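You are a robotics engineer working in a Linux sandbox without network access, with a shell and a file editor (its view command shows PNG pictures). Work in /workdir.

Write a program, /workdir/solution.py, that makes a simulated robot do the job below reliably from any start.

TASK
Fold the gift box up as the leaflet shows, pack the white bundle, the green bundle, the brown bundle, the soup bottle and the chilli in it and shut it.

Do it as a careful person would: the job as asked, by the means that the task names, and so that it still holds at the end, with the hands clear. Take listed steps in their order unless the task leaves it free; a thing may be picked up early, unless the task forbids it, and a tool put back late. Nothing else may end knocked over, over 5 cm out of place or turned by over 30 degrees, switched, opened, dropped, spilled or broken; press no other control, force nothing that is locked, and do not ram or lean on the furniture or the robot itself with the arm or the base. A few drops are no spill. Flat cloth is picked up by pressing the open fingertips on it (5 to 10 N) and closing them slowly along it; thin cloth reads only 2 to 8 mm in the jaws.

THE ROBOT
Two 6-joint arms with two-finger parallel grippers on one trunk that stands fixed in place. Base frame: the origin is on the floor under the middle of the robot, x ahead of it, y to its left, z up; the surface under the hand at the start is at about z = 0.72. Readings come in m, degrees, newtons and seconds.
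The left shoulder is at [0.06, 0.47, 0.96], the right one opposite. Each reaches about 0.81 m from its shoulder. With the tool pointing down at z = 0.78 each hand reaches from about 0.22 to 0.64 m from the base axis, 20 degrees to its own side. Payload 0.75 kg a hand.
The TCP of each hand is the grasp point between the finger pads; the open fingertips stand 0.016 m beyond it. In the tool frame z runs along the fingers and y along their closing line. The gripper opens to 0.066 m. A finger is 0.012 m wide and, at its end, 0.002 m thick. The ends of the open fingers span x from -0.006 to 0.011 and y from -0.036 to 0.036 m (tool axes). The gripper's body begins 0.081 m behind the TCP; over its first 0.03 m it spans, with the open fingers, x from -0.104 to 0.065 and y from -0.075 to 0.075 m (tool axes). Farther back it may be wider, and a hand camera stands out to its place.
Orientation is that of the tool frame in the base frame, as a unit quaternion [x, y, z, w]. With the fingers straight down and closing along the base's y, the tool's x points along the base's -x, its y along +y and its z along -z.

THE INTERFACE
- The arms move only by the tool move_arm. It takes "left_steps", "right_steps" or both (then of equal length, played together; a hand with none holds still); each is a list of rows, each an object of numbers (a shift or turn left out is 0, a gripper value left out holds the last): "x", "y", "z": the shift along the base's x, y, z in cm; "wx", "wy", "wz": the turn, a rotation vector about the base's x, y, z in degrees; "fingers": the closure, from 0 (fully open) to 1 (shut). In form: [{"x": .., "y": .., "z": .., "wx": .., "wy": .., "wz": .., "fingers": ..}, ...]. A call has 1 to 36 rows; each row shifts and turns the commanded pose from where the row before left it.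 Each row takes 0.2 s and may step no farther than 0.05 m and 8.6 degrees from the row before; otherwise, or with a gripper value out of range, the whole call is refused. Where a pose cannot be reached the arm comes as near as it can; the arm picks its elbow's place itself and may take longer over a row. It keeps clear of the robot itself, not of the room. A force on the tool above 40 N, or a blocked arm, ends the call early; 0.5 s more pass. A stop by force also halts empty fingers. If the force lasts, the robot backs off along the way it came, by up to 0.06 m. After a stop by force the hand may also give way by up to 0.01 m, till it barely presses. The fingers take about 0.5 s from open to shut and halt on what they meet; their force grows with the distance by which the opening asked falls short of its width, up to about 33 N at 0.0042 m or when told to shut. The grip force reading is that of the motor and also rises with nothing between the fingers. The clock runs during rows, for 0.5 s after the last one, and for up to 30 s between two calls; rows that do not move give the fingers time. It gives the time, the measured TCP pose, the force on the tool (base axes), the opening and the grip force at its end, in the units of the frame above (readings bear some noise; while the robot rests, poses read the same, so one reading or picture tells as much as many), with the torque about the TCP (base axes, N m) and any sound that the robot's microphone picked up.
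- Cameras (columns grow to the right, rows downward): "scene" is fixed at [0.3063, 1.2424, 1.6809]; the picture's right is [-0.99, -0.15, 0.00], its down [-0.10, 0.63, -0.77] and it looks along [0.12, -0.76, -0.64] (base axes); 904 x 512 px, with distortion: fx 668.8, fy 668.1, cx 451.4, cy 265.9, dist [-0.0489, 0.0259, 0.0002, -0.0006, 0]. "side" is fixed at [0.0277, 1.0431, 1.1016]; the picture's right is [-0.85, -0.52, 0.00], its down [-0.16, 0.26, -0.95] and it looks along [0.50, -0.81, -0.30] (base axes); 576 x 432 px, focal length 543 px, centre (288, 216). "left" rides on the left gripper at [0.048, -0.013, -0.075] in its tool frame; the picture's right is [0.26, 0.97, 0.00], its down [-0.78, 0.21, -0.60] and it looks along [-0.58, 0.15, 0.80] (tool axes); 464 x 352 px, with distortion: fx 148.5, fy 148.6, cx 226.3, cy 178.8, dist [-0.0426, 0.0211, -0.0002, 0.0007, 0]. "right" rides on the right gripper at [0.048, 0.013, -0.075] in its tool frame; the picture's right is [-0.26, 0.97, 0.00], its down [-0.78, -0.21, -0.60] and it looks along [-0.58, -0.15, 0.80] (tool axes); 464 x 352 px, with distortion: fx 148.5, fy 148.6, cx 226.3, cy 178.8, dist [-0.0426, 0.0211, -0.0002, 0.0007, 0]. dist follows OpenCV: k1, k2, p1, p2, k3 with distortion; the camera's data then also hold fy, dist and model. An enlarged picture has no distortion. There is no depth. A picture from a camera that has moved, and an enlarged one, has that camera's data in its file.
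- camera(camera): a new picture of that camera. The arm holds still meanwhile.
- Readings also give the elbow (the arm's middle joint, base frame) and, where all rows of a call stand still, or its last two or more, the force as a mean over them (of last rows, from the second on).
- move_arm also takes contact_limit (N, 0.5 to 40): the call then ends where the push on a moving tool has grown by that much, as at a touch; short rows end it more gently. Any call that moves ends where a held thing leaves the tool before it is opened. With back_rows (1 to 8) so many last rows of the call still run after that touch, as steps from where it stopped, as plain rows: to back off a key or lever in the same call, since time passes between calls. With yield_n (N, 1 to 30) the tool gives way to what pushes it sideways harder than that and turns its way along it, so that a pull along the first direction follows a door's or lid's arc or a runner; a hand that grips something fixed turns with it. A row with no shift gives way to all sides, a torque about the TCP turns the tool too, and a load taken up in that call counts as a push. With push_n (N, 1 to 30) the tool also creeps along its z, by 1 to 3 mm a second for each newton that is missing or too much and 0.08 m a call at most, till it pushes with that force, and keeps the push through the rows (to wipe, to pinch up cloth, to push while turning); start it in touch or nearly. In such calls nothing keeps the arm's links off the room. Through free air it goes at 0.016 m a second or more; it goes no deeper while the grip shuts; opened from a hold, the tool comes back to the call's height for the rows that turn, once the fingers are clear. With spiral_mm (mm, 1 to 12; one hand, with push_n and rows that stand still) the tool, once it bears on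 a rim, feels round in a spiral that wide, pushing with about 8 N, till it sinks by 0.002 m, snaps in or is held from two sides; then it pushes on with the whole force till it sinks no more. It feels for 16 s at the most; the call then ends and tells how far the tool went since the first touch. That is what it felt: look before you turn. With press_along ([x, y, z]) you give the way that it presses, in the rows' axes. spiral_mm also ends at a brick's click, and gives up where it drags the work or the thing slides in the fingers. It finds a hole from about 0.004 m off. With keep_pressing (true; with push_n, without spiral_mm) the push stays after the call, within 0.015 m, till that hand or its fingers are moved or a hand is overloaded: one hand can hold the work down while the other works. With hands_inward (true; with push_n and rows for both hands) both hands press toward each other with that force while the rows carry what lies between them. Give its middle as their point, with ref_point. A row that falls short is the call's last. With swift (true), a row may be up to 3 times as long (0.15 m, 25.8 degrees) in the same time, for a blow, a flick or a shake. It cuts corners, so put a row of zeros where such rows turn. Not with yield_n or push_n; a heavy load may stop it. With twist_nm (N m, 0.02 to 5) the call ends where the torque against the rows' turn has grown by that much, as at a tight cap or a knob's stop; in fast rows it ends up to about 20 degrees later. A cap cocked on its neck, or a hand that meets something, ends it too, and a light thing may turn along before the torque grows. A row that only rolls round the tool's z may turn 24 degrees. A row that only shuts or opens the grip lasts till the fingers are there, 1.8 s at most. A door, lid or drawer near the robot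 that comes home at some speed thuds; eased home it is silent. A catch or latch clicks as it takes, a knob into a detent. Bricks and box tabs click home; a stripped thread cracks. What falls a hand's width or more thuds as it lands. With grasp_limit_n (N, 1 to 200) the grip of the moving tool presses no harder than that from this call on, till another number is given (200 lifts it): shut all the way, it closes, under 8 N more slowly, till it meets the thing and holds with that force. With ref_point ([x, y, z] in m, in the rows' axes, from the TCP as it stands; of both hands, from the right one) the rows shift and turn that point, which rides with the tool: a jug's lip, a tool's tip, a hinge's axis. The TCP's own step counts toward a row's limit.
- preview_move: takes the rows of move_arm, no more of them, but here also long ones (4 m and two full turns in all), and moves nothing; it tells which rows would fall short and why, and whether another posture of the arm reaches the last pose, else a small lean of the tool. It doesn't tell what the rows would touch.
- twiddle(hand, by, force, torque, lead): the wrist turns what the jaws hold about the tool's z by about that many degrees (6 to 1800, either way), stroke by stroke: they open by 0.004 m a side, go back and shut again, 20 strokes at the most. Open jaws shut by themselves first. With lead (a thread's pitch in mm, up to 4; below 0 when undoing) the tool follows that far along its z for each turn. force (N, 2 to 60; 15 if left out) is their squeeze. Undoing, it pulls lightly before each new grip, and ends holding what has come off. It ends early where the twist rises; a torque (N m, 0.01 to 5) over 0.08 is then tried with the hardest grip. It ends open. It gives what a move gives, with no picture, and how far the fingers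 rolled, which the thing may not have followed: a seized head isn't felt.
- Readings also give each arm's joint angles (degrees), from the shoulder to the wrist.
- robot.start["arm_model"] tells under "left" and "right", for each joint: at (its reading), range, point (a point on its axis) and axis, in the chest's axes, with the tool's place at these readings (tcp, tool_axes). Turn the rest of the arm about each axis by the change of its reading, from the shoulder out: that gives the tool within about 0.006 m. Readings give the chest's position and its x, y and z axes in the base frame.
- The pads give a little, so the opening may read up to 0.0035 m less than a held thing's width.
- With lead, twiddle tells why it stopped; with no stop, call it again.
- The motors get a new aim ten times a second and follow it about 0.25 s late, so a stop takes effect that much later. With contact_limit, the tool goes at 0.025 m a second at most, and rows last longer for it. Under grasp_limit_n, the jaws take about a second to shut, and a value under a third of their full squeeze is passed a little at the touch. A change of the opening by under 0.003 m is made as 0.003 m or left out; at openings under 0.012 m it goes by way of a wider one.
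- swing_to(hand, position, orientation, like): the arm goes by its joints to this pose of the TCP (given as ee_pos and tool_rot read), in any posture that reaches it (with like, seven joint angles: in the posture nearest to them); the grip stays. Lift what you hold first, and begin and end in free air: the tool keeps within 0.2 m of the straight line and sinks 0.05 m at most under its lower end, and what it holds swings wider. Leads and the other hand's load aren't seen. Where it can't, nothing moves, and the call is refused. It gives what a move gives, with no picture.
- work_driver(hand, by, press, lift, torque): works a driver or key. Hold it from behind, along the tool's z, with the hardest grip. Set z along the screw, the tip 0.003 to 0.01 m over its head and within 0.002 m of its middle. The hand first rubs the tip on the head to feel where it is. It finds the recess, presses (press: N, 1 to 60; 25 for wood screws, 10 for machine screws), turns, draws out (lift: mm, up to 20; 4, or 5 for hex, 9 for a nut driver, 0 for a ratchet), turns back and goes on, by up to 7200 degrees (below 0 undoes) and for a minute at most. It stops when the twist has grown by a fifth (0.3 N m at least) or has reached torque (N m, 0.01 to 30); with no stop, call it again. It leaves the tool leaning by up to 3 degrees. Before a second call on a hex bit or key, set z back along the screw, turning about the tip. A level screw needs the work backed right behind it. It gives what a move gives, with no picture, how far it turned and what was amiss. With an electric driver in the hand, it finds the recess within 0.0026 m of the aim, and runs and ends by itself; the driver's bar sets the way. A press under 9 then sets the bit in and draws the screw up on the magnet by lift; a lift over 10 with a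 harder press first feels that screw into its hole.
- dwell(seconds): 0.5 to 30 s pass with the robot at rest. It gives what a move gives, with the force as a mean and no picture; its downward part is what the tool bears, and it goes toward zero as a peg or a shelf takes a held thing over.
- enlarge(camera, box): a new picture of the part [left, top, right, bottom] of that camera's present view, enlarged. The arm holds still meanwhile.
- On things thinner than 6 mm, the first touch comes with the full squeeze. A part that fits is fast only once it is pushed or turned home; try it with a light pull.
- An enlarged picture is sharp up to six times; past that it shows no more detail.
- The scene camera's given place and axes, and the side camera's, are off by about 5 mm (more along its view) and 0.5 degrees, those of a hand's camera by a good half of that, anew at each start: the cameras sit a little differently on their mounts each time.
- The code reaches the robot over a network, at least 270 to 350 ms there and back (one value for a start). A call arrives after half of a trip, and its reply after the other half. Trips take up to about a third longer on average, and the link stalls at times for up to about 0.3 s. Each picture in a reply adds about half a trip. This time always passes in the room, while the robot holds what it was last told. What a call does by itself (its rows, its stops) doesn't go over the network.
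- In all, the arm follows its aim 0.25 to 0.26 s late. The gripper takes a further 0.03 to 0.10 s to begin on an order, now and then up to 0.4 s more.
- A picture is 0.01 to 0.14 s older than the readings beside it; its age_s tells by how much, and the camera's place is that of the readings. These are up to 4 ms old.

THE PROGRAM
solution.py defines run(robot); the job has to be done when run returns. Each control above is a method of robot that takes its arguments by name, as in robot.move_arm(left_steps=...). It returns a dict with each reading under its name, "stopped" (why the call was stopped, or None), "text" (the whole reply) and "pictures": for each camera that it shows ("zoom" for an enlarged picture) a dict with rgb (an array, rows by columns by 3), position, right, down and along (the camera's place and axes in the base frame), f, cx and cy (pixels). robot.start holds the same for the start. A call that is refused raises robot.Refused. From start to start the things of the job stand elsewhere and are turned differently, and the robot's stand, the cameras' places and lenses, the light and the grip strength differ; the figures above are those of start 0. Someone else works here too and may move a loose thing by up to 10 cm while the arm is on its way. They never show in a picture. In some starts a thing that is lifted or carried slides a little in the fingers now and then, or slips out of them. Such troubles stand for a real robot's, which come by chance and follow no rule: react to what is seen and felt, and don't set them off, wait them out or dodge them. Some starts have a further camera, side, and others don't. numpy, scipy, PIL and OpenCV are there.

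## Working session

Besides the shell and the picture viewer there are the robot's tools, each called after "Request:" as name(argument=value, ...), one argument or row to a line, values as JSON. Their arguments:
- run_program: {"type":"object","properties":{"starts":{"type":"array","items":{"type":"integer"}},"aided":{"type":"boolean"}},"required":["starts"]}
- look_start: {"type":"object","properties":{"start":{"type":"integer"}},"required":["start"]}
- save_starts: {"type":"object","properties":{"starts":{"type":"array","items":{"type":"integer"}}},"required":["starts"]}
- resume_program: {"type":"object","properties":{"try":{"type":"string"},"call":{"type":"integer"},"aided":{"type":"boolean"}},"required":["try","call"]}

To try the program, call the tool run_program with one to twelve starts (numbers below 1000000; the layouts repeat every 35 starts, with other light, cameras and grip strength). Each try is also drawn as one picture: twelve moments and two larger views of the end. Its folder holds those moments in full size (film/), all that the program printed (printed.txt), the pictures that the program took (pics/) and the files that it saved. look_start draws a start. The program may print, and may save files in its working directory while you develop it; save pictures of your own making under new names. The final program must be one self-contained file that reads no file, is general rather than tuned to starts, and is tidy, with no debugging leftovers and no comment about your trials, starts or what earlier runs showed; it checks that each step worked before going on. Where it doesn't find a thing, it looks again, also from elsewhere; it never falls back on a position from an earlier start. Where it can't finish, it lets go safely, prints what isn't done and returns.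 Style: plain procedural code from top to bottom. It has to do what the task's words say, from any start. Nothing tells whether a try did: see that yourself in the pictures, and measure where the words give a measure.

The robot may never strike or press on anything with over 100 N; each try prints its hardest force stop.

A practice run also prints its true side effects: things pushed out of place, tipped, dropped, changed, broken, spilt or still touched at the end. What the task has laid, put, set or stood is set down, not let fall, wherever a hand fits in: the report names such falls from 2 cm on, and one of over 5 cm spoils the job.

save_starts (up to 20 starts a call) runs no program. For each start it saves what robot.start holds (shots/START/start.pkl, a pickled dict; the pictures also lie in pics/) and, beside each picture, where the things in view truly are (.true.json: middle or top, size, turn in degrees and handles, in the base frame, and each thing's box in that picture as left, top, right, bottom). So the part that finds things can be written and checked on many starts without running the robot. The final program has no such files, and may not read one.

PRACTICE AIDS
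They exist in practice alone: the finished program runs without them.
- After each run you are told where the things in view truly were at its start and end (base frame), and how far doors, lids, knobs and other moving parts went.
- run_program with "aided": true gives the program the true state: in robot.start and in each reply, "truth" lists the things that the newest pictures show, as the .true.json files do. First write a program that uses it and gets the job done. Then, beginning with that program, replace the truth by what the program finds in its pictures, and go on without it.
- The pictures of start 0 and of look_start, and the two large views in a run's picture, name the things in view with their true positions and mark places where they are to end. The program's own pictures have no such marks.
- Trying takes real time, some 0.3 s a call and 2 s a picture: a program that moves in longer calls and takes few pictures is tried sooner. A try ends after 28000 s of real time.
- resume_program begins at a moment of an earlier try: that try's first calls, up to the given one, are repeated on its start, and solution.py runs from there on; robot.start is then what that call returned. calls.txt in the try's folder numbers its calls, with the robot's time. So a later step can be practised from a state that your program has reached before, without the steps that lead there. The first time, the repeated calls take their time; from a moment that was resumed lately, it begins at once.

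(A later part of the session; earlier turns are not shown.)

View /workdir/tmp/ends117.png

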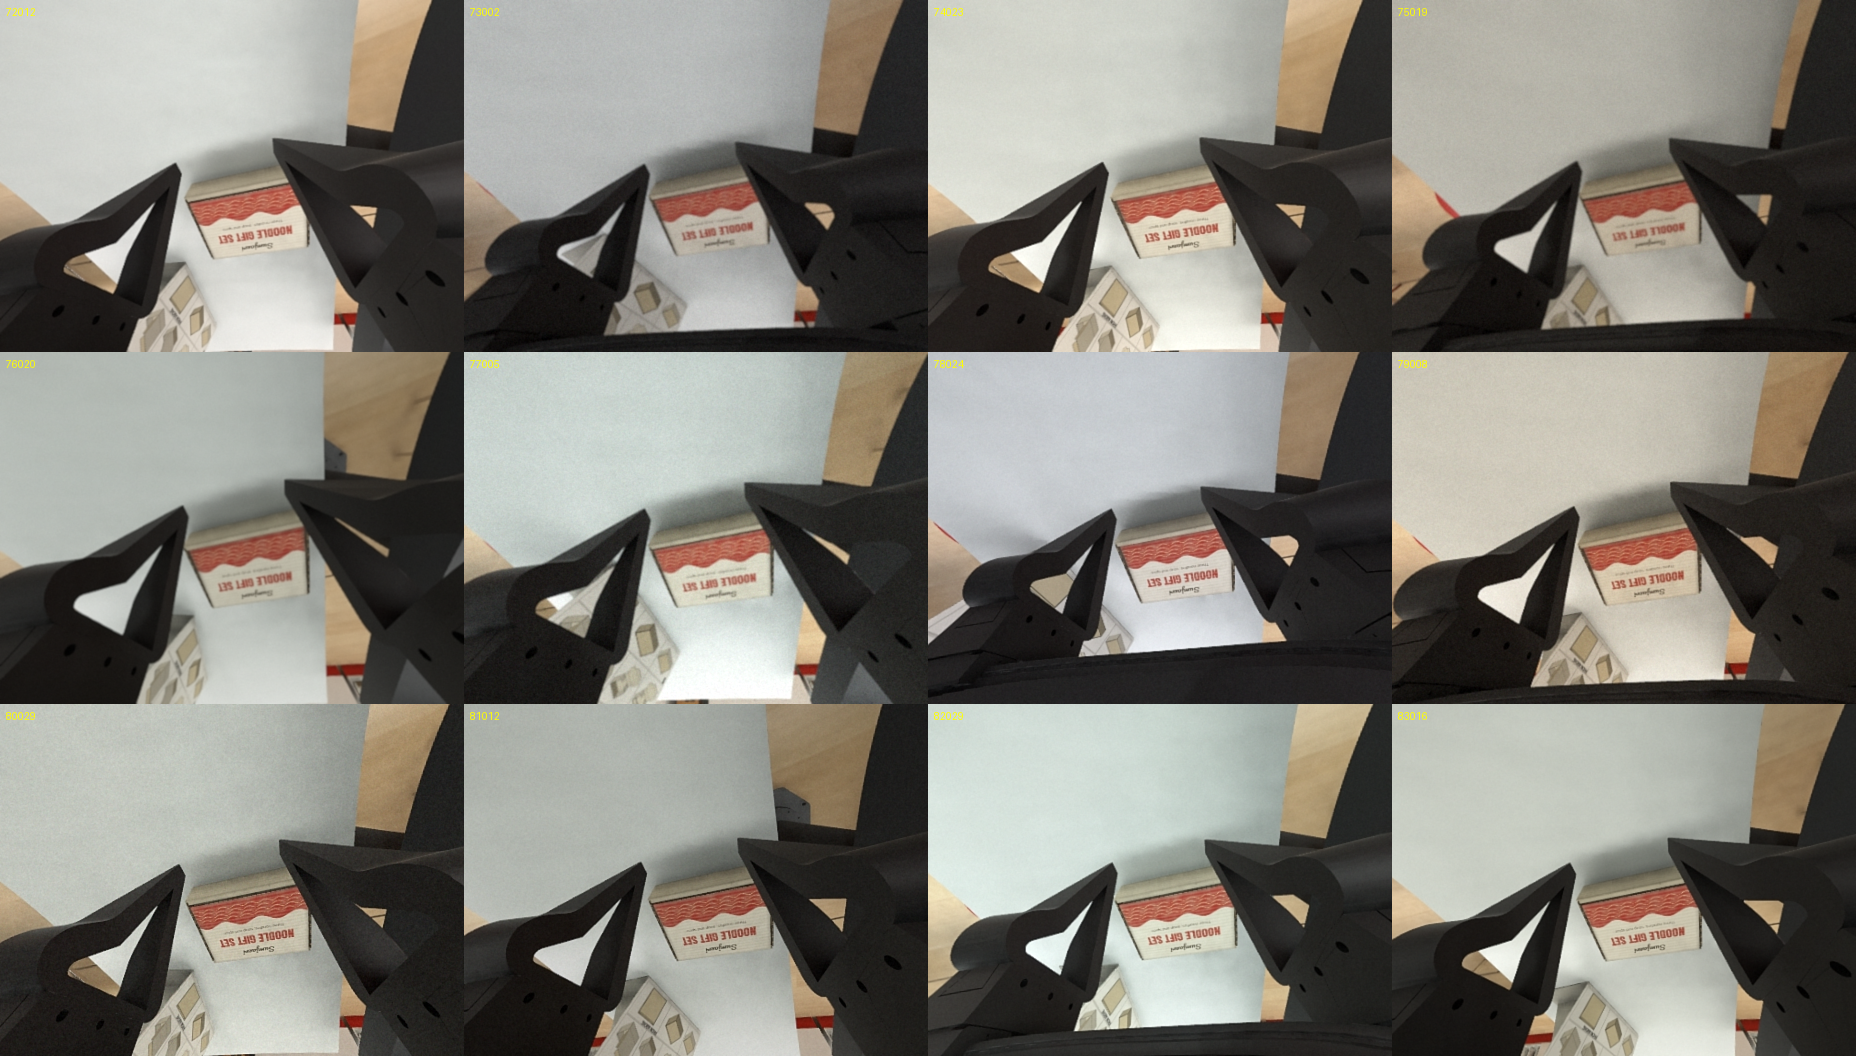

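View /workdir/runs/117_start75019/film.png

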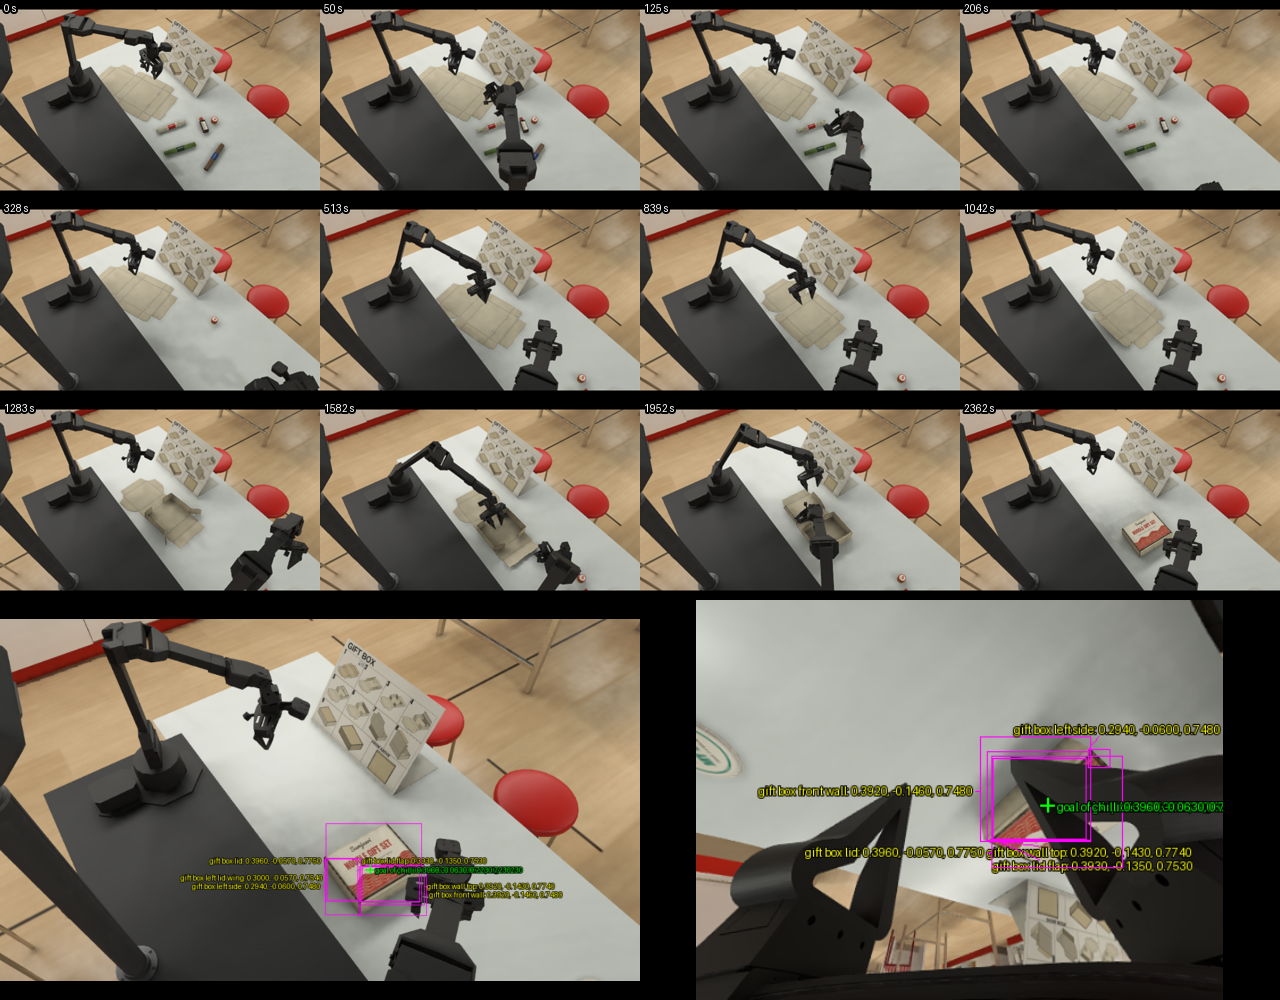

